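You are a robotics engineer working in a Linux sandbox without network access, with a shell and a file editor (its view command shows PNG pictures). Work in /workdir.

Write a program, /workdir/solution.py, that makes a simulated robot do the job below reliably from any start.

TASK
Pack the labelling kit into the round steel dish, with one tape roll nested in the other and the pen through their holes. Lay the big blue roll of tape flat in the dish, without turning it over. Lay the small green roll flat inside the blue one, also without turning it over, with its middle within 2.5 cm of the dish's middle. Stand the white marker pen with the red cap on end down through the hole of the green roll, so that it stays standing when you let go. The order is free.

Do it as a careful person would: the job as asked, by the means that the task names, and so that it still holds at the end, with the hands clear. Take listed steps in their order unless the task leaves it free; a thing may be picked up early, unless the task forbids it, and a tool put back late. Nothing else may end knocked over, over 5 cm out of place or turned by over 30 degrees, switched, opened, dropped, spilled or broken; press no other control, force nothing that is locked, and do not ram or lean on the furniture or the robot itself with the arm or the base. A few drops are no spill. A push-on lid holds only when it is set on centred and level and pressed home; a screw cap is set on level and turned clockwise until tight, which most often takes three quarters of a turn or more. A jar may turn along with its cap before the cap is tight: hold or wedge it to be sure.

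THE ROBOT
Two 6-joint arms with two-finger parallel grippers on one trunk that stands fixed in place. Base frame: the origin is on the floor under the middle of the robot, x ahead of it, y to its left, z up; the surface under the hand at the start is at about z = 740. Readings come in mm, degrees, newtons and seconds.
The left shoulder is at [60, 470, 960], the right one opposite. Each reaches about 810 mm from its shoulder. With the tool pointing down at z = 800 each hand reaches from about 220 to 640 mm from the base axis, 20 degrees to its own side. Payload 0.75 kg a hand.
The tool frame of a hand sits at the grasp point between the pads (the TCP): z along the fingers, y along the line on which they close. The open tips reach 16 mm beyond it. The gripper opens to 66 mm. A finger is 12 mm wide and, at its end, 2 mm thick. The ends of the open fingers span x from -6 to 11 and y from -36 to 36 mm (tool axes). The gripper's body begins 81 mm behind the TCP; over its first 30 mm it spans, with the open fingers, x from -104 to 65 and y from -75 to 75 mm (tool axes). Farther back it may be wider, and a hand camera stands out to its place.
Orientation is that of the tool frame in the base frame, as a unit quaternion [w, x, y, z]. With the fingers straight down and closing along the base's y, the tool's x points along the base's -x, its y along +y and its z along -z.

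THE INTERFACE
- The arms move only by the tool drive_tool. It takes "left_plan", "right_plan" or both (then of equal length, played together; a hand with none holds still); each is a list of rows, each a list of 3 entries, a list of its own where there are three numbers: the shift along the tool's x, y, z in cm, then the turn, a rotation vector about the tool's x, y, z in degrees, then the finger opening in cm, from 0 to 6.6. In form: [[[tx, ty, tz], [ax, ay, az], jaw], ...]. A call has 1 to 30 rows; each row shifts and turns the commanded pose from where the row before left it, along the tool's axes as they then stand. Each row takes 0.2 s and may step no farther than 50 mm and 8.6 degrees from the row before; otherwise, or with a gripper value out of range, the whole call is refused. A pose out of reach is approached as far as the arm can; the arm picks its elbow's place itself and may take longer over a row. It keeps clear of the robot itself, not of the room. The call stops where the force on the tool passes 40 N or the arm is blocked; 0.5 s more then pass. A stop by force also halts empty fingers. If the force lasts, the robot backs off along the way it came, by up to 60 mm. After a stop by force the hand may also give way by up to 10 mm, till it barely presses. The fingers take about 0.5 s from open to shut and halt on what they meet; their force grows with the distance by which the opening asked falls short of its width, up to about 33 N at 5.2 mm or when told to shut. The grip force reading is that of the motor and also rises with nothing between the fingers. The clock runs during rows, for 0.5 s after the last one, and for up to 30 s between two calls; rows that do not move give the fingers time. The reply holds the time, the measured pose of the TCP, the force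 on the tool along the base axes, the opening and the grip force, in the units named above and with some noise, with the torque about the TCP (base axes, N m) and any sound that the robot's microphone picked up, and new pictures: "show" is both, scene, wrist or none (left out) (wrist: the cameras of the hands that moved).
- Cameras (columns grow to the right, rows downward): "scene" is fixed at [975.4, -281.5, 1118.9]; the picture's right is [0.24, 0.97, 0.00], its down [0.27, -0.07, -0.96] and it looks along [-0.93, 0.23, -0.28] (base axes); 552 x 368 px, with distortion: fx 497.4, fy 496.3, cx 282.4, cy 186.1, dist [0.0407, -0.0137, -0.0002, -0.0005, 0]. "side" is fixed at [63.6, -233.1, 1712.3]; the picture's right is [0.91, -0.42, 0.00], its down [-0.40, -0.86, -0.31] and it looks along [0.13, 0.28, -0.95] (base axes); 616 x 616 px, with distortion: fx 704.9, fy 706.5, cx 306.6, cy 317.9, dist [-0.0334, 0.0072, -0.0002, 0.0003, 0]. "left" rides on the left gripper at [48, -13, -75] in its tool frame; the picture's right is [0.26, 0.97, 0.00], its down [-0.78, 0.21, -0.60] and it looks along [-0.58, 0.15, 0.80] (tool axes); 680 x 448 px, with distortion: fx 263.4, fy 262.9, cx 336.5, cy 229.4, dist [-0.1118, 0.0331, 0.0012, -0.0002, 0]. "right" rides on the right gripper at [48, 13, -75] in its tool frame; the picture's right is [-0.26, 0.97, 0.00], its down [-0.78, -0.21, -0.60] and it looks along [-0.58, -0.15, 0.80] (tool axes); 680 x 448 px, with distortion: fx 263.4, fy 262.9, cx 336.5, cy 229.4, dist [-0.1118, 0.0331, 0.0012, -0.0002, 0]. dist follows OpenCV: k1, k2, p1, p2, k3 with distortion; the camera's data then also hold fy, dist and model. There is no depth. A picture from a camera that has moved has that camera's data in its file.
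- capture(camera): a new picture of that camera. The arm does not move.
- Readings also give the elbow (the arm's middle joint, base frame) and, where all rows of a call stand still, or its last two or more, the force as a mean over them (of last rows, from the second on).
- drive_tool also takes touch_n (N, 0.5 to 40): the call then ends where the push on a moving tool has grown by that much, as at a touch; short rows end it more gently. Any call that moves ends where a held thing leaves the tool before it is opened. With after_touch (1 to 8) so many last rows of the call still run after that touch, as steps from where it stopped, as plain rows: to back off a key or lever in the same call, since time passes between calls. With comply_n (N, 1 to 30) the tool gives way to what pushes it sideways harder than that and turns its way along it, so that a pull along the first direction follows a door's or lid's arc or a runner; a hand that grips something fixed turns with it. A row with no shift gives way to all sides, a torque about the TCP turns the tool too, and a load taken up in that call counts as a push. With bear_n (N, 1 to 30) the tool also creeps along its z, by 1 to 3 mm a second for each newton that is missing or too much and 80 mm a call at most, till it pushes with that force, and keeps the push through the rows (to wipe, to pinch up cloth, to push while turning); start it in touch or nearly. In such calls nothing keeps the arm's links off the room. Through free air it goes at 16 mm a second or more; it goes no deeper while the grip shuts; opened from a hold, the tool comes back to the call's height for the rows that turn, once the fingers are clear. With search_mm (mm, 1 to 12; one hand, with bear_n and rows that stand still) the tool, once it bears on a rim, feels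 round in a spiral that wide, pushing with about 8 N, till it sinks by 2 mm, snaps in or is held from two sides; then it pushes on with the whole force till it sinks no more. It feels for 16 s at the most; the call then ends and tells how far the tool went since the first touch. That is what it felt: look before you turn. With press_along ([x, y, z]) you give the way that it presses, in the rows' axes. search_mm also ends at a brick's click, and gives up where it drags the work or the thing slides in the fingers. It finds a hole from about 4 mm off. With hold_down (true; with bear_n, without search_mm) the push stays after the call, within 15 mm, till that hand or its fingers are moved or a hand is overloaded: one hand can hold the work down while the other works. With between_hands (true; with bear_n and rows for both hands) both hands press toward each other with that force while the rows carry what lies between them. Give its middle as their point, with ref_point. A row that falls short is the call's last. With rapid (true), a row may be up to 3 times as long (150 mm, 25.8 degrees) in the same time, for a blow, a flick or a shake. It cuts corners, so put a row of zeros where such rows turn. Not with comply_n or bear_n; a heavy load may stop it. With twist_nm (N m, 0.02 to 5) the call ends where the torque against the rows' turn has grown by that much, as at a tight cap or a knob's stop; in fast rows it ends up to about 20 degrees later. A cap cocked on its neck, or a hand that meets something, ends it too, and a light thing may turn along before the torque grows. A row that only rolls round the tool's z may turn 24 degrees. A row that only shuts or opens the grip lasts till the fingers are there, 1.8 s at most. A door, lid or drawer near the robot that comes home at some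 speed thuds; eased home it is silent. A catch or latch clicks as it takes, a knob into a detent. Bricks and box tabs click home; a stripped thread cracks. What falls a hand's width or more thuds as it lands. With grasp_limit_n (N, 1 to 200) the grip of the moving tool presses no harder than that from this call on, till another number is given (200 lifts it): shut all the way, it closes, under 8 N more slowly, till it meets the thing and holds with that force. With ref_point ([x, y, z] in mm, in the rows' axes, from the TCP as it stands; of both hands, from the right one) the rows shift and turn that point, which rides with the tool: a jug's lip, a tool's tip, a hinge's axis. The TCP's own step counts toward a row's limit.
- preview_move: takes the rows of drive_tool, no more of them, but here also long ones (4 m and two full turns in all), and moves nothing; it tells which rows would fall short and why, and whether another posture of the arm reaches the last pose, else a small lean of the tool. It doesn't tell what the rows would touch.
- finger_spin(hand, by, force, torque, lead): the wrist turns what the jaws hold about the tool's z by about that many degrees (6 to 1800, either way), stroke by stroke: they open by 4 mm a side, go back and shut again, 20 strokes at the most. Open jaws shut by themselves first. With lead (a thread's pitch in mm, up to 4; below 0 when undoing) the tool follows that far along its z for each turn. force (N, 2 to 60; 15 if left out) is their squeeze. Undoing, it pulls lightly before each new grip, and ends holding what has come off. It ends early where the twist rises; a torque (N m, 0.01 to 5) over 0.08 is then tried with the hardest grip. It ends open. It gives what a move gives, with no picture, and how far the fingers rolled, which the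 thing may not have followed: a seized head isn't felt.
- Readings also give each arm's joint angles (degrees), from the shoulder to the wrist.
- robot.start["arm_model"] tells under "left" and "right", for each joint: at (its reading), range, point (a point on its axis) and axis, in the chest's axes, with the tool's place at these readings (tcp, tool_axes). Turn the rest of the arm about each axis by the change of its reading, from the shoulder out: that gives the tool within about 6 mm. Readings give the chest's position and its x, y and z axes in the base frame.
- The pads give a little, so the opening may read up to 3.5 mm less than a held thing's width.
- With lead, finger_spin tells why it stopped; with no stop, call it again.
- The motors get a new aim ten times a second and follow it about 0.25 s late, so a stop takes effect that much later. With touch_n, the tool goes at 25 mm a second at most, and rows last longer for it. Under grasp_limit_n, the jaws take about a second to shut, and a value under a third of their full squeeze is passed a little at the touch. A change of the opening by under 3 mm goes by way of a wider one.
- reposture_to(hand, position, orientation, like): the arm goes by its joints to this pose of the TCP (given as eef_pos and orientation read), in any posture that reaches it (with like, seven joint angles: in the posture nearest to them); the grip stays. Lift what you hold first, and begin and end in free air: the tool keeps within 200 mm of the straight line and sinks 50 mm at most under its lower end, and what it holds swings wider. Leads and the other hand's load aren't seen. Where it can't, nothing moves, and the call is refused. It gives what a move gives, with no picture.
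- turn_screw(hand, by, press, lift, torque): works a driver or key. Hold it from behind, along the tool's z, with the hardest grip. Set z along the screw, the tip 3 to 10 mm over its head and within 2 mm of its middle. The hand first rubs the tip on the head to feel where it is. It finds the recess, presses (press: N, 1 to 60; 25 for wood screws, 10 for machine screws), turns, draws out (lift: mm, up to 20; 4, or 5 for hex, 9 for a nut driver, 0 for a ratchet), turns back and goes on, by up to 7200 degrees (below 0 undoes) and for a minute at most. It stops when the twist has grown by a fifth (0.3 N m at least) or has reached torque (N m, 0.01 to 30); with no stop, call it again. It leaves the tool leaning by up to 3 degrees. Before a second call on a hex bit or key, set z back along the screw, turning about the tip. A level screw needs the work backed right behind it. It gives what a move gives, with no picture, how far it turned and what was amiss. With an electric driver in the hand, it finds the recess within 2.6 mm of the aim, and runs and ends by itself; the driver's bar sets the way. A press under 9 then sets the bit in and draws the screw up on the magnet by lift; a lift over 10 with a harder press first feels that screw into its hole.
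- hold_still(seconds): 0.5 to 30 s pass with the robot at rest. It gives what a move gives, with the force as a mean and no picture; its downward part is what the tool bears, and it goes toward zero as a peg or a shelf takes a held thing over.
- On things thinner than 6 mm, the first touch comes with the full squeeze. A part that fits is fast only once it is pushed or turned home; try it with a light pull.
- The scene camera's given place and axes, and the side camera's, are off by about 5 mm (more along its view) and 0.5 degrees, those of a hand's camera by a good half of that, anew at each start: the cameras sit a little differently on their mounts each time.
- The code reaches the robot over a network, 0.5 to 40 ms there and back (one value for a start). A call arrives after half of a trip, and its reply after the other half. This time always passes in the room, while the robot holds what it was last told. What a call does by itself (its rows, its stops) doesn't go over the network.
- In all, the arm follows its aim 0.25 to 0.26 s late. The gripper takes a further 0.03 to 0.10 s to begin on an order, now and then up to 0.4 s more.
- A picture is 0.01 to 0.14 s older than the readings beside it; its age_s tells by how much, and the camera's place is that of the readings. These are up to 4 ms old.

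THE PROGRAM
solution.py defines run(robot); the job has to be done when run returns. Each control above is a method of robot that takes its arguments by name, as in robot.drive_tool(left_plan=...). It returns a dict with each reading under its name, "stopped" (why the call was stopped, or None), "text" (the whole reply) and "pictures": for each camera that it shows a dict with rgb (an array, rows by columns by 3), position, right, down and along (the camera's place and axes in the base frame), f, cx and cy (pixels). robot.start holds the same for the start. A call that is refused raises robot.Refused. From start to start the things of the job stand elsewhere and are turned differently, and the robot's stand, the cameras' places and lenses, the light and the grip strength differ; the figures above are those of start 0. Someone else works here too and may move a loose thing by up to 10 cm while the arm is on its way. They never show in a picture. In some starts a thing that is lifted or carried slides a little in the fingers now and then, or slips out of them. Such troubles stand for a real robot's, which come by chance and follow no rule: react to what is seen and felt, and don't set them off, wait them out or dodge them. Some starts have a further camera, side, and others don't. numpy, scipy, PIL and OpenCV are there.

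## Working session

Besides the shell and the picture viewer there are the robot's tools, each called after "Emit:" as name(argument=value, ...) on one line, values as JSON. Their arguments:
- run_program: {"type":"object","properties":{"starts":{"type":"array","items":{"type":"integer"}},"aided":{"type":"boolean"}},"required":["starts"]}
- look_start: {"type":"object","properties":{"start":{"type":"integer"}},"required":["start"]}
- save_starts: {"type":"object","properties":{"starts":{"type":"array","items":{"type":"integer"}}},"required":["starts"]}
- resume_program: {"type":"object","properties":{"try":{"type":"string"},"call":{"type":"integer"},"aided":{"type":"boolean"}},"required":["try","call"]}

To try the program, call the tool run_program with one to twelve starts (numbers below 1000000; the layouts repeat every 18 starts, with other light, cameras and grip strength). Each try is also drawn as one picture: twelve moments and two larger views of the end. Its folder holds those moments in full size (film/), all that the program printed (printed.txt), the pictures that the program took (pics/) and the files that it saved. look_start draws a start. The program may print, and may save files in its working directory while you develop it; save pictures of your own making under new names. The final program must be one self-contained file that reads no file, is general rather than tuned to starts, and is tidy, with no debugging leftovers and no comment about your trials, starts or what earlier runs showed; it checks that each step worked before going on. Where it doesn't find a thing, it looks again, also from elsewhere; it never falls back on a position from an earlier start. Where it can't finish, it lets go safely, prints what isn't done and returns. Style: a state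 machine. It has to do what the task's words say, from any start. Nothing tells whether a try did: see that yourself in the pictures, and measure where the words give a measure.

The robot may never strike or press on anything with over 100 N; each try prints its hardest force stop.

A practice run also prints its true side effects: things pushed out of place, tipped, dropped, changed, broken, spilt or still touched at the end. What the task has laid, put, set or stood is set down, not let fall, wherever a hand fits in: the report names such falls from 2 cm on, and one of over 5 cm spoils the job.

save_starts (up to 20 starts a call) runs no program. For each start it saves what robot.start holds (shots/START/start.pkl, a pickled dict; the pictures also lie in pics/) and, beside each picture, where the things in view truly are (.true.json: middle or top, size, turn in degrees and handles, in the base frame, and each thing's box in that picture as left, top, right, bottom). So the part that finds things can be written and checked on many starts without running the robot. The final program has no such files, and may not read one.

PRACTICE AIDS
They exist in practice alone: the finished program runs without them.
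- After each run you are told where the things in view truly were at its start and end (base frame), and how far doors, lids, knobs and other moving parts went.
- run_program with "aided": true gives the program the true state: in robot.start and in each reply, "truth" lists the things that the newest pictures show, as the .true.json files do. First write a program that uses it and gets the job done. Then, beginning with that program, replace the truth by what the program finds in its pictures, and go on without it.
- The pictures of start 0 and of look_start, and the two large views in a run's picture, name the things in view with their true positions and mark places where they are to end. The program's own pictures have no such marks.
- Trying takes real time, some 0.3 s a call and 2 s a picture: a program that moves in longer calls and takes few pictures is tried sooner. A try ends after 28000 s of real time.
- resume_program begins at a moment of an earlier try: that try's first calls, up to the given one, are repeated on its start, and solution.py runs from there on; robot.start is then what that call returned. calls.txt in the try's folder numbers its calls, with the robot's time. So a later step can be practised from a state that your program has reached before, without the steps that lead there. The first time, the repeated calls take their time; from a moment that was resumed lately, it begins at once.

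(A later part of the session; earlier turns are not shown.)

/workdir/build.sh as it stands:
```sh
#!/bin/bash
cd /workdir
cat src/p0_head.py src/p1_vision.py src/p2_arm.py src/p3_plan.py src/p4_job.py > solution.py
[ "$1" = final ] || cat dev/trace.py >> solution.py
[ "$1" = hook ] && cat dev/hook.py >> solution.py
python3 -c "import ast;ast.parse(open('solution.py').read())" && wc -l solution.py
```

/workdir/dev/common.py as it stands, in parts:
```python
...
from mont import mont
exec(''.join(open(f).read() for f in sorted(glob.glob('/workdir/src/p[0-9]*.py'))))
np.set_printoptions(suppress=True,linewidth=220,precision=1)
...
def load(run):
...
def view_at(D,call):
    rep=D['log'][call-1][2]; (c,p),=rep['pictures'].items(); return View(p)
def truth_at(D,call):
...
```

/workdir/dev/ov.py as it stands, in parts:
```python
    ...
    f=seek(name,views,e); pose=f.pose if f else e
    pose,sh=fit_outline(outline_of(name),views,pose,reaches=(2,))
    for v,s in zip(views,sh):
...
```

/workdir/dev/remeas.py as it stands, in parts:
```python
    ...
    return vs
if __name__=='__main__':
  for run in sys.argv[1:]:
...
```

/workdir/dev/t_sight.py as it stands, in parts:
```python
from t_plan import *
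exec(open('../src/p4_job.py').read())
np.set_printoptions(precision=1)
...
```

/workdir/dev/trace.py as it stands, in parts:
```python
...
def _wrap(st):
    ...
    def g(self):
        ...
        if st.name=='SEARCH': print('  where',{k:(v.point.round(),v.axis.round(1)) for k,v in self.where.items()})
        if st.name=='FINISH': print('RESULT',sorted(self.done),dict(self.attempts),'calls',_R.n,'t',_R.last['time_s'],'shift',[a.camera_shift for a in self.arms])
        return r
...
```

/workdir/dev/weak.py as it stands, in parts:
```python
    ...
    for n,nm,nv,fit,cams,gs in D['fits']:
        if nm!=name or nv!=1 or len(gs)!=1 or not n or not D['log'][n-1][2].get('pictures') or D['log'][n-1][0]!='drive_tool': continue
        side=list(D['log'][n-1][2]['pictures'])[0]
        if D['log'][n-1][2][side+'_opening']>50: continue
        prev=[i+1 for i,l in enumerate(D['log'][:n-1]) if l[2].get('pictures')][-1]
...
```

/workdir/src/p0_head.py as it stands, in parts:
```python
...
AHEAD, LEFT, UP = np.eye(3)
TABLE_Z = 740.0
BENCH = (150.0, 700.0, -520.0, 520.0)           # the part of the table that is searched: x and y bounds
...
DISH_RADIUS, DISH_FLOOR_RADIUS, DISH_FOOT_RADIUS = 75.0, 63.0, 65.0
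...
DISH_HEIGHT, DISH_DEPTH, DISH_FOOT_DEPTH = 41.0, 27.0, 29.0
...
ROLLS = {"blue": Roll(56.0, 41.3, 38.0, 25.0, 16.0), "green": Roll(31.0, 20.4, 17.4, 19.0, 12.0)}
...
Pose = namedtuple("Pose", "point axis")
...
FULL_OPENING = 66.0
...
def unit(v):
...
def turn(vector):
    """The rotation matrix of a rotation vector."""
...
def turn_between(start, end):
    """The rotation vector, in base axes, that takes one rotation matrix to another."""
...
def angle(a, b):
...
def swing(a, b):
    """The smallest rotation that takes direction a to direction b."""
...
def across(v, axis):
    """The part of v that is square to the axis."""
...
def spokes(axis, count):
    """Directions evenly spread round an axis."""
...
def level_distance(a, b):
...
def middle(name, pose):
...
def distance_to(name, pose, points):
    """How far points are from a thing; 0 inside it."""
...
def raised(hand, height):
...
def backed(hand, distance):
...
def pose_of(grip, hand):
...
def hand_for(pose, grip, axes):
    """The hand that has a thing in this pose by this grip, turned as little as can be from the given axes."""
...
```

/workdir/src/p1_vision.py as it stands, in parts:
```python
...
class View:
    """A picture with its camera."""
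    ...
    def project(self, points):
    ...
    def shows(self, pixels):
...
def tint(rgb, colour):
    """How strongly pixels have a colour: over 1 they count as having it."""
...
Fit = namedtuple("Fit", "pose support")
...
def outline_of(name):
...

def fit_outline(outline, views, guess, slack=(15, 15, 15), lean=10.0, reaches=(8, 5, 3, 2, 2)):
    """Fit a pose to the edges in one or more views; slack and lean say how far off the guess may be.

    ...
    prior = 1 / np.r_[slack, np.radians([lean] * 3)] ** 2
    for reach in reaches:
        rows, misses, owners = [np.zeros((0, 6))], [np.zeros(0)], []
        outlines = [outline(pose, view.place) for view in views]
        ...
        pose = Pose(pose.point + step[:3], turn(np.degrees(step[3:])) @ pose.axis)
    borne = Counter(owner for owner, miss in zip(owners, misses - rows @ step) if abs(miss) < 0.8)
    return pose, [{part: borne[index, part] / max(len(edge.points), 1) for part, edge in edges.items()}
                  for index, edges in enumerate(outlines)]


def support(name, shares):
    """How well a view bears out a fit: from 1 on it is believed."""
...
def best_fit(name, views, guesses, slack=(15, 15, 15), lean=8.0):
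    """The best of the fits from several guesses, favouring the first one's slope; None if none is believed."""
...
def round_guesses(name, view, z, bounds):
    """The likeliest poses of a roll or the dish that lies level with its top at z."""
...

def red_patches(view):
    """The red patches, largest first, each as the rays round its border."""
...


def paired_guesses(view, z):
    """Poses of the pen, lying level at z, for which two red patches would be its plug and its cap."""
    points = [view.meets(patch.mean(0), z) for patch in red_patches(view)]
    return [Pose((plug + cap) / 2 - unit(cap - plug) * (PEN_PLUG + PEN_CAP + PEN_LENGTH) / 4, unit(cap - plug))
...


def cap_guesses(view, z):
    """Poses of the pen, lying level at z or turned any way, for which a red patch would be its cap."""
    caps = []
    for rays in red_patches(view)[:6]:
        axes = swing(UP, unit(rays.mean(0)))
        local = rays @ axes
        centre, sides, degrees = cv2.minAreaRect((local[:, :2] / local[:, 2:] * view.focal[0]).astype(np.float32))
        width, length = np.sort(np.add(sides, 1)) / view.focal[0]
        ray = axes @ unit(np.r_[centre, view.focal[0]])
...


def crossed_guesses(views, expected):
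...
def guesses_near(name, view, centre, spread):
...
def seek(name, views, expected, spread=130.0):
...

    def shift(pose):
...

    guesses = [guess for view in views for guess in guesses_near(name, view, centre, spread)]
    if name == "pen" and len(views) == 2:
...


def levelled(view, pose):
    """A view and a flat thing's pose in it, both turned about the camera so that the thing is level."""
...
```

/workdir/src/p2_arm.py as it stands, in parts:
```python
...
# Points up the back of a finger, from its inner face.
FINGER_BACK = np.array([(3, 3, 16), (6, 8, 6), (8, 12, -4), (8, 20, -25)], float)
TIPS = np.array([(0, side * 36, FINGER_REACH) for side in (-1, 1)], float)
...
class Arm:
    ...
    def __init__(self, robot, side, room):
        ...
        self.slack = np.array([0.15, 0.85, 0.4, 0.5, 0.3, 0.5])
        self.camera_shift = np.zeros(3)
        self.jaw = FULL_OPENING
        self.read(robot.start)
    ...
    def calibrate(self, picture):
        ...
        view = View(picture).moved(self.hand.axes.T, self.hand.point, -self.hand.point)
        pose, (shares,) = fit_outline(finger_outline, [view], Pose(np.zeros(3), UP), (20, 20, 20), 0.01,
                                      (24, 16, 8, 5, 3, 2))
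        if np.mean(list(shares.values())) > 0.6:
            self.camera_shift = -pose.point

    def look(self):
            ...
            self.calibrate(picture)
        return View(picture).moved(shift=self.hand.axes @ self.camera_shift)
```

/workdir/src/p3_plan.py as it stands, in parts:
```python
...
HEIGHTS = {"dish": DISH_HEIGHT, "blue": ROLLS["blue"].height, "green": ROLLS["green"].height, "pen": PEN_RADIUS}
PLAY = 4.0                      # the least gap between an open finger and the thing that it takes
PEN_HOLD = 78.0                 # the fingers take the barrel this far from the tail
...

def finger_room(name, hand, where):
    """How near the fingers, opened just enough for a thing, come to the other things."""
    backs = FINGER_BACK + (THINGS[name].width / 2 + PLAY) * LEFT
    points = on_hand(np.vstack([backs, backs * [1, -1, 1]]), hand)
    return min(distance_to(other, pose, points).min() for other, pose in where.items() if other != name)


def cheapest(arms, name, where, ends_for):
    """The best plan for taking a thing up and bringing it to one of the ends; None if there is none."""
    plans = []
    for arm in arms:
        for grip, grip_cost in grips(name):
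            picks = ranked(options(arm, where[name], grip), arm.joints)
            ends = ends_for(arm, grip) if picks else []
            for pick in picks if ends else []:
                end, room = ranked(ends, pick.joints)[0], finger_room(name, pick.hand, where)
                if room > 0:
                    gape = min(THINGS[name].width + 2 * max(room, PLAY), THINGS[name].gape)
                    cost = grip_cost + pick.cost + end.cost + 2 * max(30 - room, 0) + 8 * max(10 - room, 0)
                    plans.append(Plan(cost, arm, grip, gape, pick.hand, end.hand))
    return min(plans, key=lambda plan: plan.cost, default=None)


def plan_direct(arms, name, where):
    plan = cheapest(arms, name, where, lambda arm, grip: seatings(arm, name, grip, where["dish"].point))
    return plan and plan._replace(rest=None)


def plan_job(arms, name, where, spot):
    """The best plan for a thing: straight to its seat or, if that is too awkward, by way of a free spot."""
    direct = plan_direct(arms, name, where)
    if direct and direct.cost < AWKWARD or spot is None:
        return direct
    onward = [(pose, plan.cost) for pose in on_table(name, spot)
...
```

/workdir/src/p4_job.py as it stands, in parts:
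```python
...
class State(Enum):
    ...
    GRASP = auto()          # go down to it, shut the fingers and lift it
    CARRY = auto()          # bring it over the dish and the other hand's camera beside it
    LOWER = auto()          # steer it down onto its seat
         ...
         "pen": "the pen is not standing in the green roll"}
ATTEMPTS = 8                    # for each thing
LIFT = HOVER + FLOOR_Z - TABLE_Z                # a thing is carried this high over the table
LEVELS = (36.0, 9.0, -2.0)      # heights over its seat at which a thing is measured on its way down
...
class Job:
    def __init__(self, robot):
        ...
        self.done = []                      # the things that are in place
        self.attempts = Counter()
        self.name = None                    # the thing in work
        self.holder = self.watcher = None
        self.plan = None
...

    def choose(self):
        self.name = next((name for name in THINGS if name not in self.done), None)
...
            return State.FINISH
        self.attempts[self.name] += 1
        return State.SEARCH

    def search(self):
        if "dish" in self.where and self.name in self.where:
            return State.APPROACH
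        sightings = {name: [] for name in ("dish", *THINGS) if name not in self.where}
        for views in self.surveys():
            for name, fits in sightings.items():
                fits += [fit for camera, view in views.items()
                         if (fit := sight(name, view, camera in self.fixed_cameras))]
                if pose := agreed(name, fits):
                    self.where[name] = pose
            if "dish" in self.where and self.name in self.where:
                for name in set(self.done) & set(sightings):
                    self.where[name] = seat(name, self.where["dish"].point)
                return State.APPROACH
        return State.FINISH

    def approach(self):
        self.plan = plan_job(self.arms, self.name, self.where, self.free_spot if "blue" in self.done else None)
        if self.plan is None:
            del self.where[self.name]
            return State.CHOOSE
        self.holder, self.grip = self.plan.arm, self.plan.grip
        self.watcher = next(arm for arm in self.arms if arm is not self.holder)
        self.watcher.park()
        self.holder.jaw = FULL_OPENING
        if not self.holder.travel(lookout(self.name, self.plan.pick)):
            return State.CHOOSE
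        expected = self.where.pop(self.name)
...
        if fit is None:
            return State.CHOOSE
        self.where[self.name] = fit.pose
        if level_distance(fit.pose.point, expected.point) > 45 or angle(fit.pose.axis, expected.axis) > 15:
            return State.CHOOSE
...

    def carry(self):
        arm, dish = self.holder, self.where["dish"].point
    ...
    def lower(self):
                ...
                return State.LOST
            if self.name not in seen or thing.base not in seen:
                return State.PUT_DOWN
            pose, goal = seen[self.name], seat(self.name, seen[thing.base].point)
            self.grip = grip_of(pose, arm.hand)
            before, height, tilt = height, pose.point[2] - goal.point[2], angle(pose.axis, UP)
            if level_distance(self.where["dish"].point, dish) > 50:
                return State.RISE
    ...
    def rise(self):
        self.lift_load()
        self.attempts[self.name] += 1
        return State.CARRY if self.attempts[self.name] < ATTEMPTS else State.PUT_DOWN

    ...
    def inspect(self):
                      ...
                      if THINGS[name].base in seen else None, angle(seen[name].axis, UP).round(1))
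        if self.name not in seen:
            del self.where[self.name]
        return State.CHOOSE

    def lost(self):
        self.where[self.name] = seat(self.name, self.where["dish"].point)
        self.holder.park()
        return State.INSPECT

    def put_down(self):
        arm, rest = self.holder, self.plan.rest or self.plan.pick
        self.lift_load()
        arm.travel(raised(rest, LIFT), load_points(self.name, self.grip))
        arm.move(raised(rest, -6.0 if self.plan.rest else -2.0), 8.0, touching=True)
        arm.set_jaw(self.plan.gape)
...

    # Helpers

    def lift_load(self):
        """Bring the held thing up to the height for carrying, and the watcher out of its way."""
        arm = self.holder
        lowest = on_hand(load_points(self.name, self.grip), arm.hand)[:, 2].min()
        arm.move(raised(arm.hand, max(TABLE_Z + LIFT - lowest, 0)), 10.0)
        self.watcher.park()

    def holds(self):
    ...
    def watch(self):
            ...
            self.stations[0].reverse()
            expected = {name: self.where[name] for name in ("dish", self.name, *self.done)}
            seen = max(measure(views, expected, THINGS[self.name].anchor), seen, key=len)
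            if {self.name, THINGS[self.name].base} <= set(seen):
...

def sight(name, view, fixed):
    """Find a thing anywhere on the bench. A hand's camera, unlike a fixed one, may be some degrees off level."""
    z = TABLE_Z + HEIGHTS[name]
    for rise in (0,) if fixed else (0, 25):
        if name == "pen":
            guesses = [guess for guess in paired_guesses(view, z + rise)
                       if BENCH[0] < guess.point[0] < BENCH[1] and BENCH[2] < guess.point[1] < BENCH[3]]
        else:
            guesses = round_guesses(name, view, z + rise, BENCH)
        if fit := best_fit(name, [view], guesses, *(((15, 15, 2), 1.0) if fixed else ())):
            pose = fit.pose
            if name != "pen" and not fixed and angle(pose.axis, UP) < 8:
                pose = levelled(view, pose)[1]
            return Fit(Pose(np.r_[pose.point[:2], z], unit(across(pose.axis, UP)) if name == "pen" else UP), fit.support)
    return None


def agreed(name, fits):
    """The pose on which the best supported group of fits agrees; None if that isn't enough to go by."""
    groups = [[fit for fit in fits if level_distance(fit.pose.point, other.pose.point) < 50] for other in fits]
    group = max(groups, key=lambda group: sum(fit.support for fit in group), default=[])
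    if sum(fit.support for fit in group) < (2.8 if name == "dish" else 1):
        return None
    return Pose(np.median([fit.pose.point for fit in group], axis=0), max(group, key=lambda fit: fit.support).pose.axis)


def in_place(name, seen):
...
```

View /workdir/v/a.png

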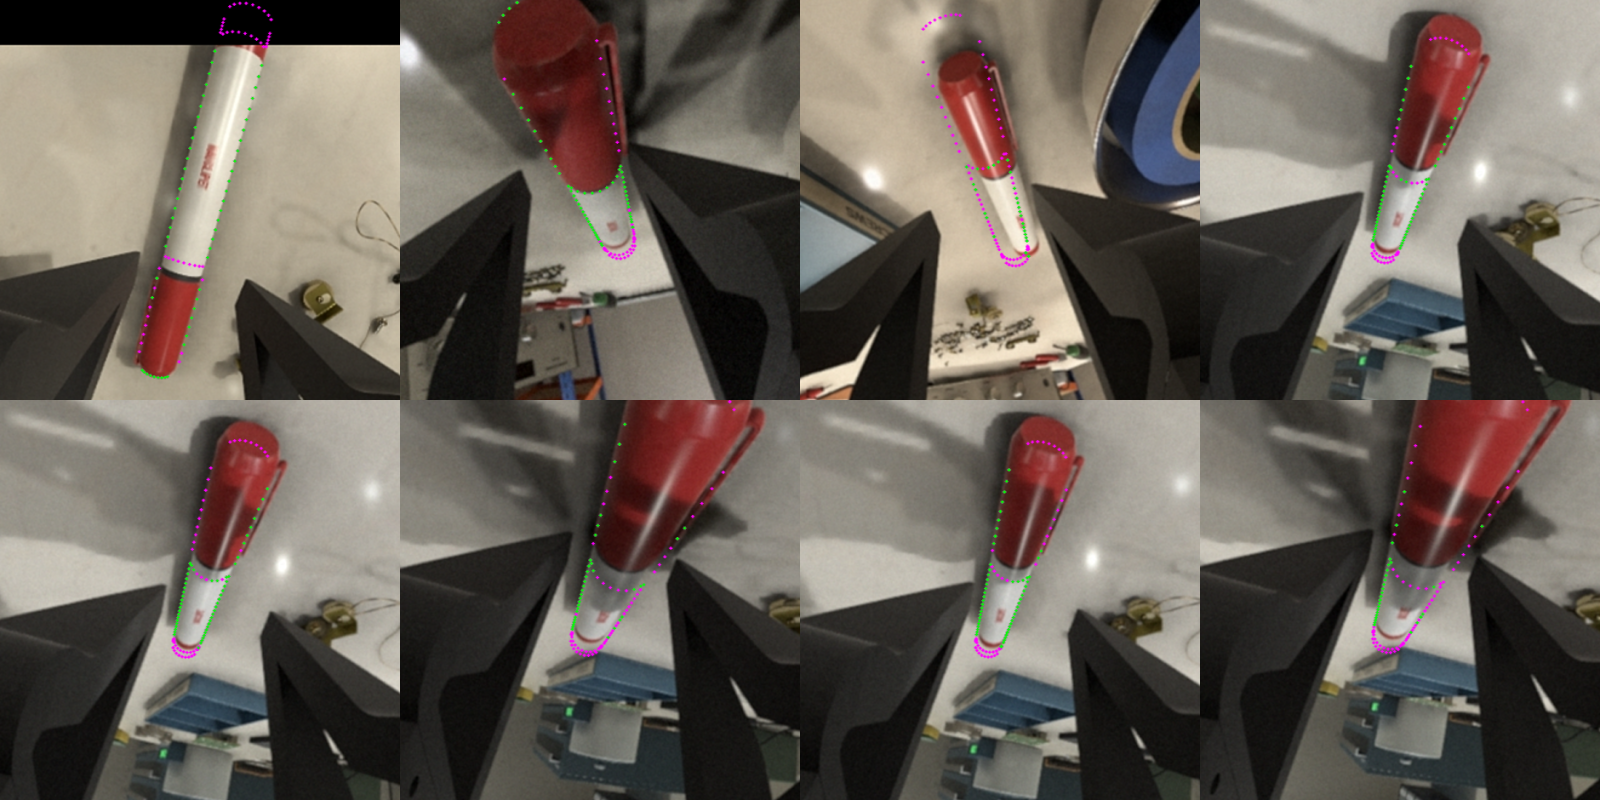

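```bash
cd /workdir/dev; cat > weak2.py <<'E'
from common import *
import common, os
def cases():
    out=[]
    for run in sorted(r.split('/')[-1] for r in glob.glob('../runs/01[1-9]*')):
        D=load(run)
        for n,nm,nv,fit,cams,gs in D['fits']:
            if nv!=1 or len(gs)!=1 or not n or not D['log'][n-1][2].get('pictures') or D['log'][n-1][0]!='drive_tool': continue
            side=list(D['log'][n-1][2]['pictures'])[0]
            if D['log'][n-1][2][side+'_opening']>50: continue
            prev=[i+1 for i,l in enumerate(D['log'][:n-1]) if l[2].get('pictures')][-1]
            a,b=truth_at(D,prev).get(nm),truth_at(D,n).get(nm)
            moved=bool(a and b and np.linalg.norm(np.subtract(a['centre'],b['centre']))>10)
            p=dict(list(D['log'][n-1][2]['pictures'].values())[0])
            out.append((run,n,nm,p,cams[0],gs[0],moved))
    return out
if not os.path.exists('/tmp/cases.pkl') or len(sys.argv)>1: pickle.dump(cases(),open('/tmp/cases.pkl','wb'))
C=pickle.load(open('/tmp/cases.pkl','rb'))
def ev(label,f):
    for name in ('pen','blue','green'):
        S=[];M=[];Dd=[]
        for run,n,nm,p,cam,g,moved in C:
            if nm!=name: continue
            v=View(p); v.place,v.axes=cam
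            pose,s=f(name,v,Pose(*g))
            (M if moved else S).append(s)
            if not moved: Dd.append(np.linalg.norm(pose.point-g[0]))
        print(label,name,len(S),'sorted',np.sort(S)[:8].round(1),'med %.2f'%np.median(S),'moved',np.sort(M)[-2:].round(1),'shift',np.percentile(Dd,[50,90,100]).round(1))
def var(reaches,slack=(10,10,2)):
    def f(name,v,g):
        pose,(sh,)=fit_outline(outline_of(name),[v],g,slack,1.5,reaches); return pose,support(name,sh)
    return f
if __name__=='__main__':
    ev('base',var((8,5,3,2,2)))
    ev('r20',var((20,12,8,5,3,2,2)))
    ev('r28',var((28,20,12,8,5,3,2,2)))
    ev('r20 z5',var((20,12,8,5,3,2,2),(10,10,5)))
    ev('r20 z5 e3',var((20,12,8,5,3,3),(10,10,5)))
E
python3 weak2.py
```

```text
base pen 60 sorted [0.4 0.5 0.8 0.9 1.  1.  1.1 1.1] med 1.86 moved [0.] shift [2.3 4.5 7. ]
base blue 63 sorted [0.3 0.4 1.  1.  1.  1.  1.2 1.4] med 2.33 moved [0. 0.] shift [3.  5.2 8.7]
base green 44 sorted [1.3 1.4 1.6 1.7 1.8 1.9 1.9 1.9] med 2.23 moved [0. 0.] shift [2.1 4.6 7. ]
r20 pen 60 sorted [0.4 0.6 0.7 1.  1.1 1.2 1.2 1.3] med 2.00 moved [0.] shift [2.6 5.1 6.2]
r20 blue 63 sorted [0.3 0.4 1.  1.  1.  1.  1.2 1.5] med 2.29 moved [0. 0.] shift [3.  5.2 8.7]
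r20 green 44 sorted [1.3 1.4 1.6 1.6 1.8 1.9 1.9 1.9] med 2.23 moved [0. 0.] shift [2.1 4.6 7. ]
r28 pen 60 sorted [0.1 0.6 1.  1.1 1.2 1.3 1.3 1.3] med 2.01 moved [0.] shift [3.  5.4 7.4]
r28 blue 63 sorted [0.3 0.4 1.  1.  1.  1.  1.2 1.5] med 2.29 moved [0. 0.] shift [3.  5.2 8.7]
r28 green 44 sorted [1.3 1.4 1.6 1.7 1.8 1.9 1.9 1.9] med 2.23 moved [0. 0.] shift [2.1 4.6 7. ]
r20 z5 pen 60 sorted [0.3 0.9 1.  1.4 1.4 1.4 1.4 1.4] med 2.06 moved [0.] shift [3.  6.  6.6]
r20 z5 blue 63 sorted [0.3 0.3 1.  1.  1.  1.  1.2 1.4] med 2.33 moved [0. 0.] shift [3.  5.2 8.7]
r20 z5 green 44 sorted [1.3 1.4 1.6 1.7 1.8 1.9 1.9 1.9] med 2.21 moved [0. 0.] shift [2.1 4.6 7. ]
r20 z5 e3 pen 60 sorted [0.1 1.  1.2 1.2 1.4 1.4 1.4 1.4] med 2.06 moved [0.] shift [3.  6.1 6.7]
r20 z5 e3 blue 63 sorted [0.3 0.4 1.  1.  1.  1.  1.2 1.5] med 2.38 moved [0. 0.] shift [3.  5.2 8.7]
r20 z5 e3 green 44 sorted [1.3 1.4 1.6 1.7 1.8 1.9 1.9 1.9] med 2.21 moved [0. 0.] shift [2.1 4.6 7. ]
```

```bash
cd /workdir/dev; python3 weak.py blue 1.3 011 012 013 014; cp ../v/a.png ../v/b.png
```

```text
011_start4 7 1.0 core:0.6 top:0.2 foot:0.0
012_start10 7 1.0 core:0.7 top:0.2 foot:0.0
012_start7 233 0.4 core:0.3 top:0.1 foot:0.0
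013_start13 16 1.2 core:0.7 top:0.3 foot:0.0
013_start15 7 1.0 core:0.7 top:0.3 foot:0.0
014_start22 7 1.0 core:0.6 top:0.2 foot:0.0
014_start22 105 0.3 core:0.2 top:0.1 foot:0.0
63 [0.3 1.  1.7 2.3]
```

View /workdir/v/b.png

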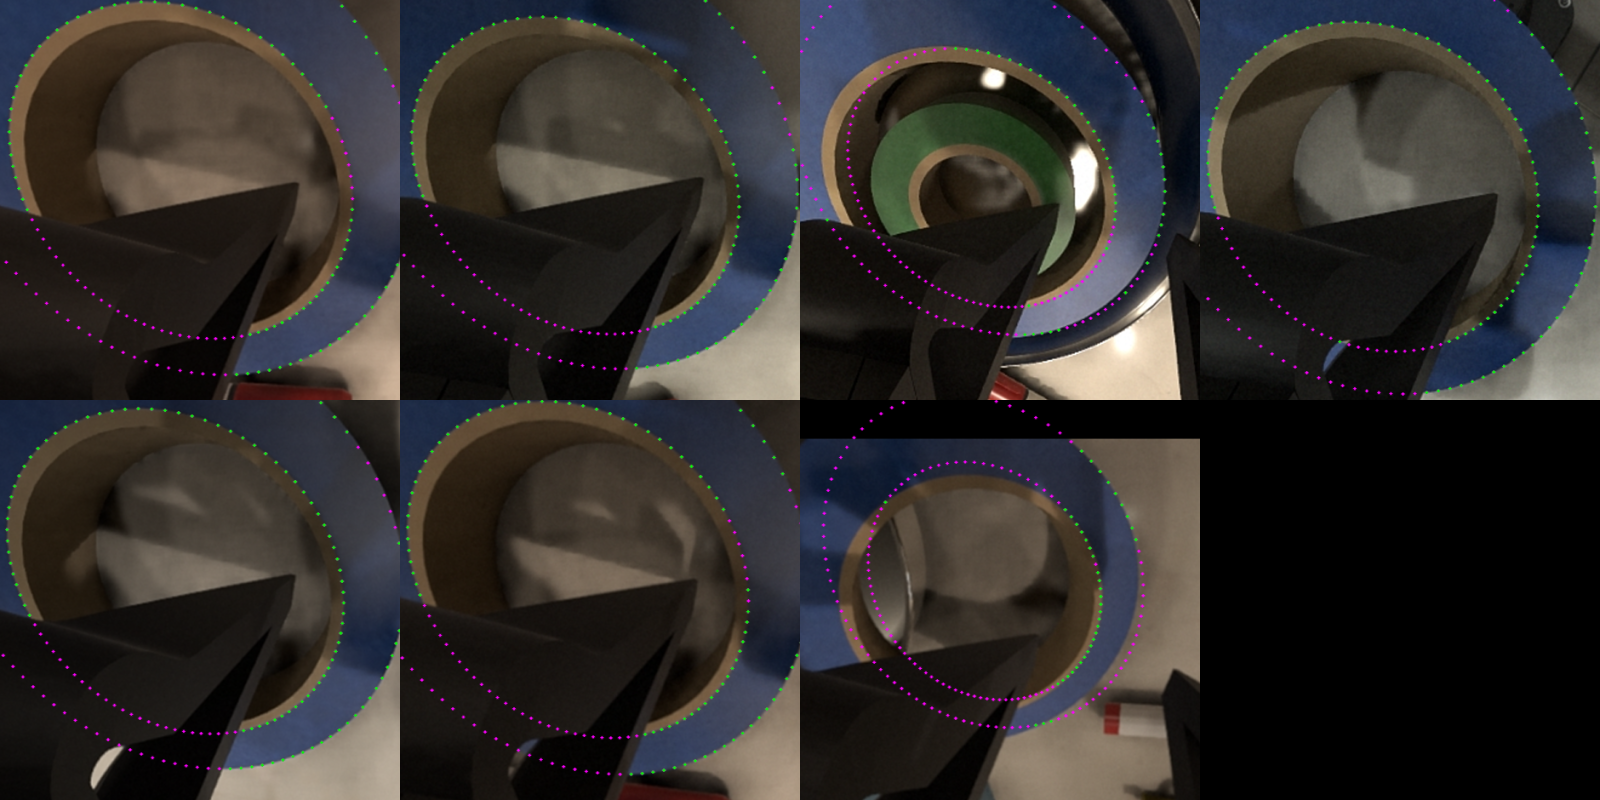

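```bash
cd /workdir; cat > dev/ed.py <<'E'
def sub(f,a,b,n=1):
    f='/workdir/src/'+f; s=open(f).read(); assert s.count(a)>=1,(f,a); assert n==0 or s.count(a)==n,(f,a,s.count(a)); open(f,'w').write(s.replace(a,b))
def rep(f,start,end,new):
    f='/workdir/src/'+f; s=open(f).read(); a=s.index(start); b=s.index(end,a+1) if end else len(s); open(f,'w').write(s[:a]+new+s[b:])
P0,P1,P2,P3,P4='p0_head.py','p1_vision.py','p2_arm.py','p3_plan.py','p4_job.py'
E
cd dev; cat t_sight.py; python3 - <<'E'
from ed import *
sub(P1,"def fit_outline(outline, views, guess, slack=(15, 15, 15), lean=10.0, reaches=(8, 5, 3, 2, 2)):","def fit_outline(outline, views, guess, slack=(15, 15, 15), lean=8.0):")
sub(P1,'''    for reach in reaches:
''','''    zoom = max(view.focal[0] / np.linalg.norm(guess.point - view.place) for view in views)
    for reach in np.geomspace(np.clip(11 * zoom, 8, 24), np.clip(1.5 * zoom, 2, 3), 6).round():
''')
sub(P1,'''if abs(miss) < 0.8)
    return pose, [{part: borne[index, part] / max(len(edge.points), 1) for part, edge in edges.items()}
                  for index, edges in enumerate(outlines)]
''','''if abs(miss) < 0.4 * reach)
    return pose, [{part: borne[index, part] / max(view.shows(view.project(edge.points)).sum(), 0.6 * len(edge.points), 1)
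                   for part, edge in outlines[index].items()} for index, view in enumerate(views)]
''')
sub(P2,'''(20, 20, 20), 0.01,
                                      (24, 16, 8, 5, 3, 2))''','''(20, 20, 20), 0.01)''')
rep(P1,'def red_patches(','def paired_guesses(','''def patches(view, colour, count):
    """The largest patches of a colour, each as the rays round its border."""
    mask = cv2.morphologyEx((tint(view.rgb, colour) > 1).astype(np.uint8), cv2.MORPH_CLOSE, np.ones((3, 3)))
    borders = cv2.findContours(mask, cv2.RETR_EXTERNAL, cv2.CHAIN_APPROX_NONE)[0]
    borders = sorted(borders, key=cv2.contourArea, reverse=True)[:count]
    return [view.rays(border) for border in borders if cv2.contourArea(border) >= 3]


def head_on(rays, focal):
    """The axes of a camera that looks straight at a patch, and the patch's pixels in that camera."""
    axes = swing(UP, unit(rays.mean(0)))
    local = rays @ axes
    return axes, (local[:, :2] / local[:, 2:] * focal).astype(np.float32)


def leaning_guesses(name, view):
    """Poses of a roll low over the table, level or leaning, for which a patch of its colour would be all of it."""
    roll, guesses = ROLLS[name], []
    leans = [UP] + [turn(tilt * spoke) @ UP for tilt, count in ((20, 6), (40, 10)) for spoke in spokes(UP, count)]
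    for rays in patches(view, name, 4):
        axes, pixels = head_on(rays, view.focal[0])
        centre, radius = cv2.minEnclosingCircle(pixels)
        point = view.place + axes @ np.r_[centre, view.focal[0]] * (roll.outer + 2) / (radius + 0.5)
        if -40 < point[2] - TABLE_Z < 100:
            guesses += [Pose(point + roll.height / 2 * axis, axis) for axis in leans]
    return guesses


''')
sub(P1,"for patch in red_patches(view)]",'for patch in patches(view, "red", 30)]')
sub(P1,'''    for rays in red_patches(view)[:6]:
        axes = swing(UP, unit(rays.mean(0)))
        local = rays @ axes
        centre, sides, degrees = cv2.minAreaRect((local[:, :2] / local[:, 2:] * view.focal[0]).astype(np.float32))
''','''    for rays in patches(view, "red", 6):
        axes, pixels = head_on(rays, view.focal[0])
        centre, sides, degrees = cv2.minAreaRect(pixels)
''')
sub(P1,"red_patches(view)[:6]",'patches(view, "red", 6)')
rep(P1,'    guesses = [guess for view in views for guess in guesses_near','def levelled(','''    def fitted(guesses):
        return best_fit(name, views, [expected] + [guess for guess in guesses if shift(guess) < spread])

    guesses = [guess for view in views for guess in guesses_near(name, view, centre, spread)]
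    if name == "pen" and len(views) == 2:
        guesses += crossed_guesses(views, expected)
    fit = fitted(guesses)
    if name in ROLLS and (fit is None or fit.support < 1.8):
        fit = fitted(guesses + leaning_guesses(name, views[0]))
    return fit if fit and (fit.support > 1.3 or shift(fit.pose) < 50) else None


''')
E
sed -i 's/,reaches=(2,))/,(1,1,1),1)/' ov.py; cat > /tmp/t.py <<'E'
import sys; sys.argv=sys.argv[:1]
from weak2 import *
def f(z):
    def g(name,v,g):
        pose,(sh,)=fit_outline(outline_of(name),[v],g,(10,10,z),1.5); return pose,support(name,sh)
    return g
ev('z2',f(2)); ev('z5',f(5))
# finger calibration
for run in ('013_start7','013_start12','013_start13','013_start14','013_start15','013_start16','013_start17'):
    D=load(run)
    class R: start=D['start']
    print(run,[Arm(R,s,Room({})).camera_shift for s in ('left','right')],open(f'../runs/{run}/trace.txt').read().split('shift')[-1].strip())
E
PYTHONPATH=. python3 /tmp/t.py
```

```text
from t_plan import *
exec(open('../src/p4_job.py').read())
np.set_printoptions(precision=1)
for s in sys.argv[1:]:
    st=pickle.load(open(f'../shots/{s}/start.pkl','rb')); T=layout(s); line=f'{s:>3} '; t=time.time()
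    for n in ('dish','blue','green','pen'):
        line+='| '+n[0]+' '; F={}
        for c in ('scene','left','right','side'):
            F[c]=r=sight(n,View(st['pictures'][c]),c in('scene','side'))
            line+=('%3.0f/%.1f'%(level_distance(r[0].point,T[n].point),r[1]) if r else '   -   ')+' '
        for cs in (list(F),list(F)[:3]):
            p=agreed(n,[F[c] for c in cs if F[c]]); line+='=%3.0f'%level_distance(p.point,T[n].point) if p else '=  -'
    print(line,'%.1f'%(time.time()-t))Traceback (most recent call last):
  File "/tmp/t.py", line 2, in <module>
    from weak2 import *
  File "/workdir/dev/weak2.py", line 1, in <module>
    from common import *
  File "/workdir/dev/common.py", line 3, in <module>
    from mont import mont
  File "/workdir/mont.py", line 1, in <module>
    import sys, cv2, numpy as np
ModuleNotFoundError: No module named 'cv2'
```

```bash
cd /workdir/dev; cp /tmp/t.py t_close.py; python3 t_close.py
```

```text
z2 pen 60 sorted [0.4 0.7 0.7 1.1 1.1 1.2 1.4 1.6] med 2.11 moved [0.] shift [2.5 5.2 6.2]
z2 blue 63 sorted [0.5 0.7 1.8 1.8 1.9 1.9 1.9 2. ] med 2.53 moved [0. 0.] shift [3.  5.2 8.7]
z2 green 44 sorted [1.3 1.4 1.6 1.7 1.8 1.9 2.  2. ] med 2.23 moved [0. 0.] shift [2.1 4.6 7. ]
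z5 pen 60 sorted [0.3 1.  1.1 1.3 1.4 1.4 1.6 1.6] med 2.13 moved [0.] shift [3.  6.1 6.7]
z5 blue 63 sorted [0.5 0.8 1.7 1.8 1.9 1.9 1.9 2. ] med 2.53 moved [0. 0.] shift [3.  5.2 8.7]
z5 green 44 sorted [1.3 1.4 1.6 1.7 1.8 1.9 2.  2. ] med 2.23 moved [0. 0.] shift [2.1 4.6 7. ]
013_start7 [array([ 4.8,  0.8, -8.3]), array([-1.1,  3.8,  0.6])] [array([ 4.9,  1. , -8.8]), array([-0.5,  2.8,  0.7])]
013_start12 [array([ 0.2, -2.2, -1.6]), array([ 3.9, -0.2, -4.2])] [array([-0. , -2.8, -2.1]), array([ 3.4,  0.2, -4.1])]
013_start13 [array([ 0.9,  2. , -0.6]), array([-0.7,  1.1,  2.9])] [array([ 1.6,  1.9, -0.8]), array([0.3, 1.1, 2.2])]
013_start14 [array([ 4.5,  2.9, -1. ]), array([-3. ,  3.2,  5.5])] [array([ 5. ,  3.5, -1.4]), array([-4.1,  2.8,  5.8])]
013_start15 [array([0.7, 2.4, 4.4]), array([ 3.1, -3.4, -0.4])] [array([0.9, 2.5, 4.4]), array([ 2.3, -3.5, -2.1])]
013_start16 [array([ 3.3, -0.2,  1. ]), array([1.5, 0.3, 1.7])] [array([ 3. , -0.2,  0.4]), array([-1.2, -1.8,  7.4])]
013_start17 [array([ 0.6,  2.2, -3.6]), array([ 0.1, -0.9, -0.4])] [array([ 1.5,  2.3, -3.5]), array([ 0.8, -1.8, -0.7])]
```

```bash
cd /workdir/dev; python3 - <<'E'
from ed import *
sub(P2,"        self.camera_shift = np.zeros(3)\n","        self.camera_shifts = []\n        self.misses = []                        # the hands at which a pick has gone wrong\n")
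sub(P2,"            self.camera_shift = -pose.point\n","            self.camera_shifts.append(-pose.point)\n")
sub(P2,"shift=self.hand.axes @ self.camera_shift)","shift=self.hand.axes @ np.median(self.camera_shifts or [np.zeros(3)], axis=0))")
rep(P3,'def finger_room(','def plan_direct(','''def finger_room(name, hand, where):
    """How near the tips and the backs of the fingers, opened just enough for a thing, come to the other things."""
    backs = FINGER_BACK + (THINGS[name].width / 2 + PLAY) * LEFT
    points = on_hand(np.array([backs, backs * [1, -1, 1]]), hand)
    gaps = np.min([distance_to(other, pose, points) for other, pose in where.items() if other != name], axis=(0, 1))
    return gaps[0], gaps.min()


def repetition(arm, hand):
    """The cost of a pick that is like earlier ones that have gone wrong."""
    return 50 * sum(np.linalg.norm(miss.point - hand.point) < 35
                    and np.linalg.norm(turn_between(miss.axes, hand.axes)) < 18 for miss in arm.misses)


def cheapest(arms, name, where, ends_for):
    """The best plan for taking a thing up and bringing it to one of the ends; None if there is none."""
    plans = []
    for arm in arms:
        for grip, grip_cost in grips(name):
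            picks = ranked(options(arm, where[name], grip), arm.joints)
            ends = ends_for(arm, grip) if picks else []
            for pick in picks if ends else []:
                end = ranked(ends, pick.joints)[0]
                at_tips, room = finger_room(name, pick.hand, where)
                if at_tips > 0:
                    crowding = 2 * max(30 - room, 0) + 12 * max(10 - at_tips, 0)
                    gape = min(THINGS[name].width + 2 * max(room, PLAY), THINGS[name].gape)
                    plans.append(Plan(grip_cost + pick.cost + end.cost + crowding + repetition(arm, pick.hand),
                                      arm, grip, gape, pick.hand, end.hand))
    return min(plans, key=lambda plan: plan.cost, default=None)


''')
sub(P3,"PLAY = 4.0 ","PLAY = 3.0 ")
sub(P2,"[(3, 3, 16), (6, 8, 6)","[(3, 2, 16), (6, 8, 6)")

sub(P4,"ATTEMPTS = 8                    # for each thing\n","ATTEMPTS = 14                   # for each thing\nRETAKES = 3                     # attempts at a thing that has fallen into its place\n")
sub(P4,"        self.attempts = Counter()\n","        self.attempts = Counter()\n        self.retakes = 0\n")
rep(P4,'    def choose(self):','    def carry(self):','''    def choose(self):
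        if self.retakes and self.name in self.done:
            self.retakes -= 1
            return State.APPROACH
        self.retakes = 0
        self.name = next((name for name in THINGS if name not in self.done), None)
        if self.name is None or self.attempts[self.name] >= ATTEMPTS:
            return State.FINISH
        self.attempts[self.name] += 1
        return State.SEARCH

    def search(self):
        if "dish" in self.where and self.name in self.where:
            return State.APPROACH
        sightings = {name: [] for name in ("dish", *THINGS) if name not in self.where}
        for views in self.surveys():
            for name, fits in sightings.items():
                fits += [fit for camera, view in views.items()
                         if (fit := sight(name, view, camera in self.fixed_cameras))]
                if pose := agreed(name, fits):
                    self.where[name] = pose
            if "dish" in self.where and self.name in self.where:
                return State.APPROACH
        return State.FINISH

    def approach(self):
        self.plan = plan_job(self.arms, self.name, self.where, self.free_spot if self.name != "blue" else None)
        if self.plan is None:
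            return self.forget()
        self.holder, self.grip = self.plan.arm, self.plan.grip
        self.watcher = next(arm for arm in self.arms if arm is not self.holder)
        self.watcher.park()
        self.holder.jaw = FULL_OPENING
        if not self.holder.travel(lookout(self.name, self.plan.pick)):
            return State.BACK_OFF
        expected = self.where[self.name]
        fit = seek(self.name, [self.holder.look()], expected)
        if fit is None:
            self.holder.misses.append(self.plan.pick)
            return self.forget()
        self.where[self.name] = fit.pose
        if level_distance(fit.pose.point, expected.point) > 45 or angle(fit.pose.axis, expected.axis) > 15:
            return State.CHOOSE
        return State.GRASP

    def grasp(self):
        arm, pick = self.holder, self.plan.pick
        arm.jaw = self.plan.gape
        for distance, tolerance in ((45.0, 12.0), (0.0, 8.0)):
            expected = self.where[self.name]
            pick = hand_for(expected, self.grip, pick.axes)
            arrived = arm.move(backed(pick, distance), 12.0, touching=distance == 0)
            fit = arrived and best_fit(self.name, [arm.look()], [expected], (10, 10, 5), 1.5)
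            if not fit or np.linalg.norm(fit.pose.point - expected.point) > tolerance:
                return State.BACK_OFF
            self.where[self.name] = fit.pose
        pick = hand_for(self.where[self.name], self.grip, pick.axes)
        arm.move(raised(pick, -2.0 if self.name == "pen" else 0.0), 4.0, touching=True)
        arm.set_jaw(0.0)
        if not self.holds():
            return State.BACK_OFF
        self.plan = self.plan._replace(pick=arm.hand)
        self.done = list(takewhile(lambda name: name != self.name, self.done))
        pose = self.where.pop(self.name)
        if self.name == "blue" and level_distance(pose.point, self.where["dish"].point) > 2 * DISH_RADIUS:
            self.free_spot = pose.point
        self.lift_load()
        if not self.holds():
            return State.LOST
        return State.PUT_DOWN if self.plan.rest else State.CARRY

    def back_off(self):
        arm = self.holder
        arm.misses.append(self.plan.pick)
        arm.set_jaw(self.plan.gape)
        arm.move(backed(arm.hand, 70.0))
        return State.CHOOSE

''')
sub(P4,'''    CARRY = auto() ''','''    BACK_OFF = auto()       # leave it, to try again
    CARRY = auto() ''')
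sub(P4,'''            if self.name not in seen or thing.base not in seen:
                return State.PUT_DOWN
''','''            if self.name not in seen or thing.base not in seen:
                arm.misses.append(self.plan.pick)
                if not seen:
                    del self.where["dish"]
                return State.PUT_DOWN
''')
sub(P4,'''        if self.name not in seen:
            del self.where[self.name]
        return State.CHOOSE
''','''        return State.CHOOSE if self.name in seen else self.forget()
''')
rep(P4,'    def lost(self):','    def put_down(self):','''    def lost(self):
        pose, goal = pose_of(self.grip, self.holder.hand), seat(self.name, self.where["dish"].point)
        self.holder.park()
        if level_distance(middle(self.name, pose), goal.point) > DISH_RADIUS or not self.stations:
            return State.CHOOSE
        self.where[self.name] = goal
        self.retakes = RETAKES if pose.point[2] - goal.point[2] > 15 else 0
        return State.INSPECT

''')
sub(P4,'''    # Helpers

''','''    # Helpers

    def forget(self):
        """Have the thing in work searched for anew, unless it is in its place."""
        if self.name not in self.done:
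            del self.where[self.name]
        return State.CHOOSE

''')
sub(P4,'''        arm.move(raised(arm.hand, max(TABLE_Z + LIFT - lowest, 0)), 10.0)
        self.watcher.park()''','''        arm.move(raised(arm.hand, max(TABLE_Z + LIFT - lowest, 30)), 12.0)
        self.watcher.park()''')
sub(P4,'''        self.lift_load()
        arm.travel(raised(rest, LIFT), load_points(self.name, self.grip))
''','''        if self.watcher_out():
            pass
''') if 0 else None
sub(P4,'''            expected = {name: self.where[name] for name in ("dish", self.name, *self.done)}
''','''            expected = {name: self.where[name] for name in ("dish", self.name)}
            expected.update({name: seat(name, expected["dish"].point) for name in self.done})
''')
rep(P4,'def sight(','def agreed(','''def sight(name, view, fixed):
    """Find a thing anywhere on the bench. A hand's camera, unlike a fixed one, may be some degrees off level."""
    z = TABLE_Z + HEIGHTS[name]
    found = None
    for rise in (0,) if fixed else (0, 25):
        guesses = paired_guesses(view, z + rise) if name == "pen" else round_guesses(name, view, z + rise, BENCH)
        if fit := best_fit(name, [view], on_bench(guesses), *(((15, 15, 2), 1.0) if fixed else ())):
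            pose = fit.pose
            if name != "pen" and not fixed and angle(pose.axis, UP) < 8:
                pose = levelled(view, pose)[1]
            found = Fit(Pose(np.r_[pose.point[:2], z], unit(across(pose.axis, UP)) if name == "pen" else UP), fit.support)
            break
    if name != "dish" and (found is None or found.support < 1.8):
        guesses = cap_guesses(view, z + DISH_HEIGHT) if name == "pen" else leaning_guesses(name, view)
        fit = best_fit(name, [view], on_bench(guesses))
        if fit and on_bench([fit.pose]) and fit.support > (found.support if found else 1) + 0.5:
            return fit
    return found


def on_bench(poses):
    return [pose for pose in poses if BENCH[0] < pose.point[0] < BENCH[1] and BENCH[2] < pose.point[1] < BENCH[3]
            and -40 < pose.point[2] - TABLE_Z < 120]


''')
sub(P1,'''        if -40 < point[2] - TABLE_Z < 100:
            guesses += [Pose(point + roll.height / 2 * axis, axis) for axis in leans]
''','''        guesses += [Pose(point + roll.height / 2 * axis, axis) for axis in leans]
''')
sub(P1,"Poses of a roll low over the table, level","Poses of a roll, level")
E
sed -i 's/\[a.camera_shift for a in self.arms\]/[np.median(a.camera_shifts,axis=0) for a in self.arms]/' trace.py; cd ..; ./build.sh hook; cd dev
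cat > t_lean.py <<'E'
from common import *
for run,first in (('014_start22',12),('014_start23',12)):
    D=load(run)
    for n,l in enumerate(D['log'],1):
        if n<first or n>56 or not l[2].get('pictures'): continue
        cam=list(l[2]['pictures'])[0]; T=truth_at(D,n).get('blue'); t=time.time()
        f=sight('blue',view_at(D,n),cam=='scene')
        print(run,n,cam,T and (T['centre'],T.get('tilt')),f and ((f.pose.point-12.5*f.pose.axis).round(),round(angle(f.pose.axis,UP)),round(f.support,1)),'%.1f'%(time.time()-t))
E
python3 t_lean.py
```

```text
1334 solution.py
014_start22 15 right ([305.0, 71.0, 778.0], 31) None 0.5
014_start22 17 right ([305.0, 71.0, 778.0], 31) (array([302.,  67., 775.]), 31, np.float64(1.6)) 0.5
014_start22 19 right ([305.0, 71.0, 778.0], 31) None 0.5
014_start22 21 right ([305.0, 71.0, 778.0], 31) (array([302.,  63., 773.]), 41, np.float64(1.6)) 0.3
014_start22 24 right ([305.0, 71.0, 778.0], 31) (array([306.,  75., 782.]), 29, np.float64(1.6)) 0.4
014_start22 27 right ([305.0, 71.0, 778.0], 31) None 0.5
014_start22 30 scene ([305.0, 71.0, 778.0], 31) (array([312.,  71., 770.]), 31, np.float64(3.3)) 0.3
014_start22 32 left ([305.0, 71.0, 778.0], 31) (array([294.,  69., 779.]), 31, np.float64(3.3)) 0.3
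014_start22 34 right ([305.0, 71.0, 778.0], 31) (array([308.,  69., 778.]), 31, np.float64(3.1)) 0.4
014_start22 36 left ([305.0, 71.0, 778.0], 31) (array([294.,  75., 774.]), 30, np.float64(2.4)) 0.3
014_start22 38 right ([305.0, 71.0, 778.0], 31) None 0.1
014_start22 40 left ([305.0, 71.0, 778.0], 31) (array([294.,  72., 780.]), 30, np.float64(2.5)) 0.2
014_start22 43 left ([305.0, 71.0, 778.0], 31) (array([299.,  75., 779.]), 30, np.float64(2.7)) 0.5
014_start22 46 scene ([305.0, 71.0, 778.0], 31) (array([312.,  71., 770.]), 31, np.float64(3.3)) 0.3
014_start22 48 left ([305.0, 71.0, 778.0], 31) (array([294.,  68., 779.]), 31, np.float64(3.3)) 0.3
014_start22 50 left ([305.0, 71.0, 778.0], 31) (array([298.,  73., 779.]), 31, np.float64(2.8)) 0.5
014_start22 53 scene ([305.0, 71.0, 778.0], 31) (array([312.,  71., 770.]), 31, np.float64(3.3)) 0.2
014_start22 55 left ([305.0, 71.0, 778.0], 31) (array([294.,  68., 779.]), 31, np.float64(3.3)) 0.2
014_start23 15 right ([410.0, 138.0, 776.0], 27) (array([420., 139., 779.]), 25, np.float64(1.6)) 0.5
014_start23 17 right ([410.0, 138.0, 776.0], 27) (array([419., 146., 779.]), 26, np.float64(1.6)) 0.3
014_start23 19 right ([410.0, 138.0, 776.0], 27) (array([421., 140., 782.]), 26, np.float64(1.8)) 0.3
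014_start23 21 right ([410.0, 138.0, 776.0], 27) (array([419., 140., 780.]), 24, np.float64(1.5)) 0.5
014_start23 24 right ([410.0, 138.0, 776.0], 27) None 0.3
014_start23 26 right ([410.0, 138.0, 776.0], 27) None 0.5
014_start23 29 scene ([410.0, 138.0, 776.0], 27) (array([414., 140., 783.]), 27, np.float64(3.0)) 0.2
014_start23 31 left ([410.0, 138.0, 776.0], 27) (array([424., 131., 779.]), 25, np.float64(2.6)) 0.3
014_start23 33 right ([410.0, 138.0, 776.0], 27) None 0.3
014_start23 35 left ([410.0, 138.0, 776.0], 27) (array([423., 127., 785.]), 24, np.float64(3.3)) 0.4
014_start23 38 left ([410.0, 138.0, 776.0], 27) (array([417., 145., 771.]), 24, np.float64(3.3)) 0.5
014_start23 41 scene ([410.0, 138.0, 776.0], 27) (array([414., 140., 783.]), 27, np.float64(3.0)) 0.2
014_start23 43 left ([410.0, 138.0, 776.0], 27) (array([424., 132., 779.]), 25, np.float64(2.7)) 0.3
014_start23 45 right ([410.0, 138.0, 776.0], 27) None 0.3
014_start23 47 left ([410.0, 138.0, 776.0], 27) (array([423., 127., 785.]), 24, np.float64(3.3)) 0.4
014_start23 50 left ([410.0, 138.0, 776.0], 27) (array([417., 145., 771.]), 24, np.float64(3.3)) 0.5
014_start23 53 scene ([410.0, 138.0, 776.0], 27) (array([414., 140., 783.]), 27, np.float64(3.0)) 0.2
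014_start23 55 left ([410.0, 138.0, 776.0], 27) (array([425., 132., 779.]), 25, np.float64(2.6)) 0.3
```

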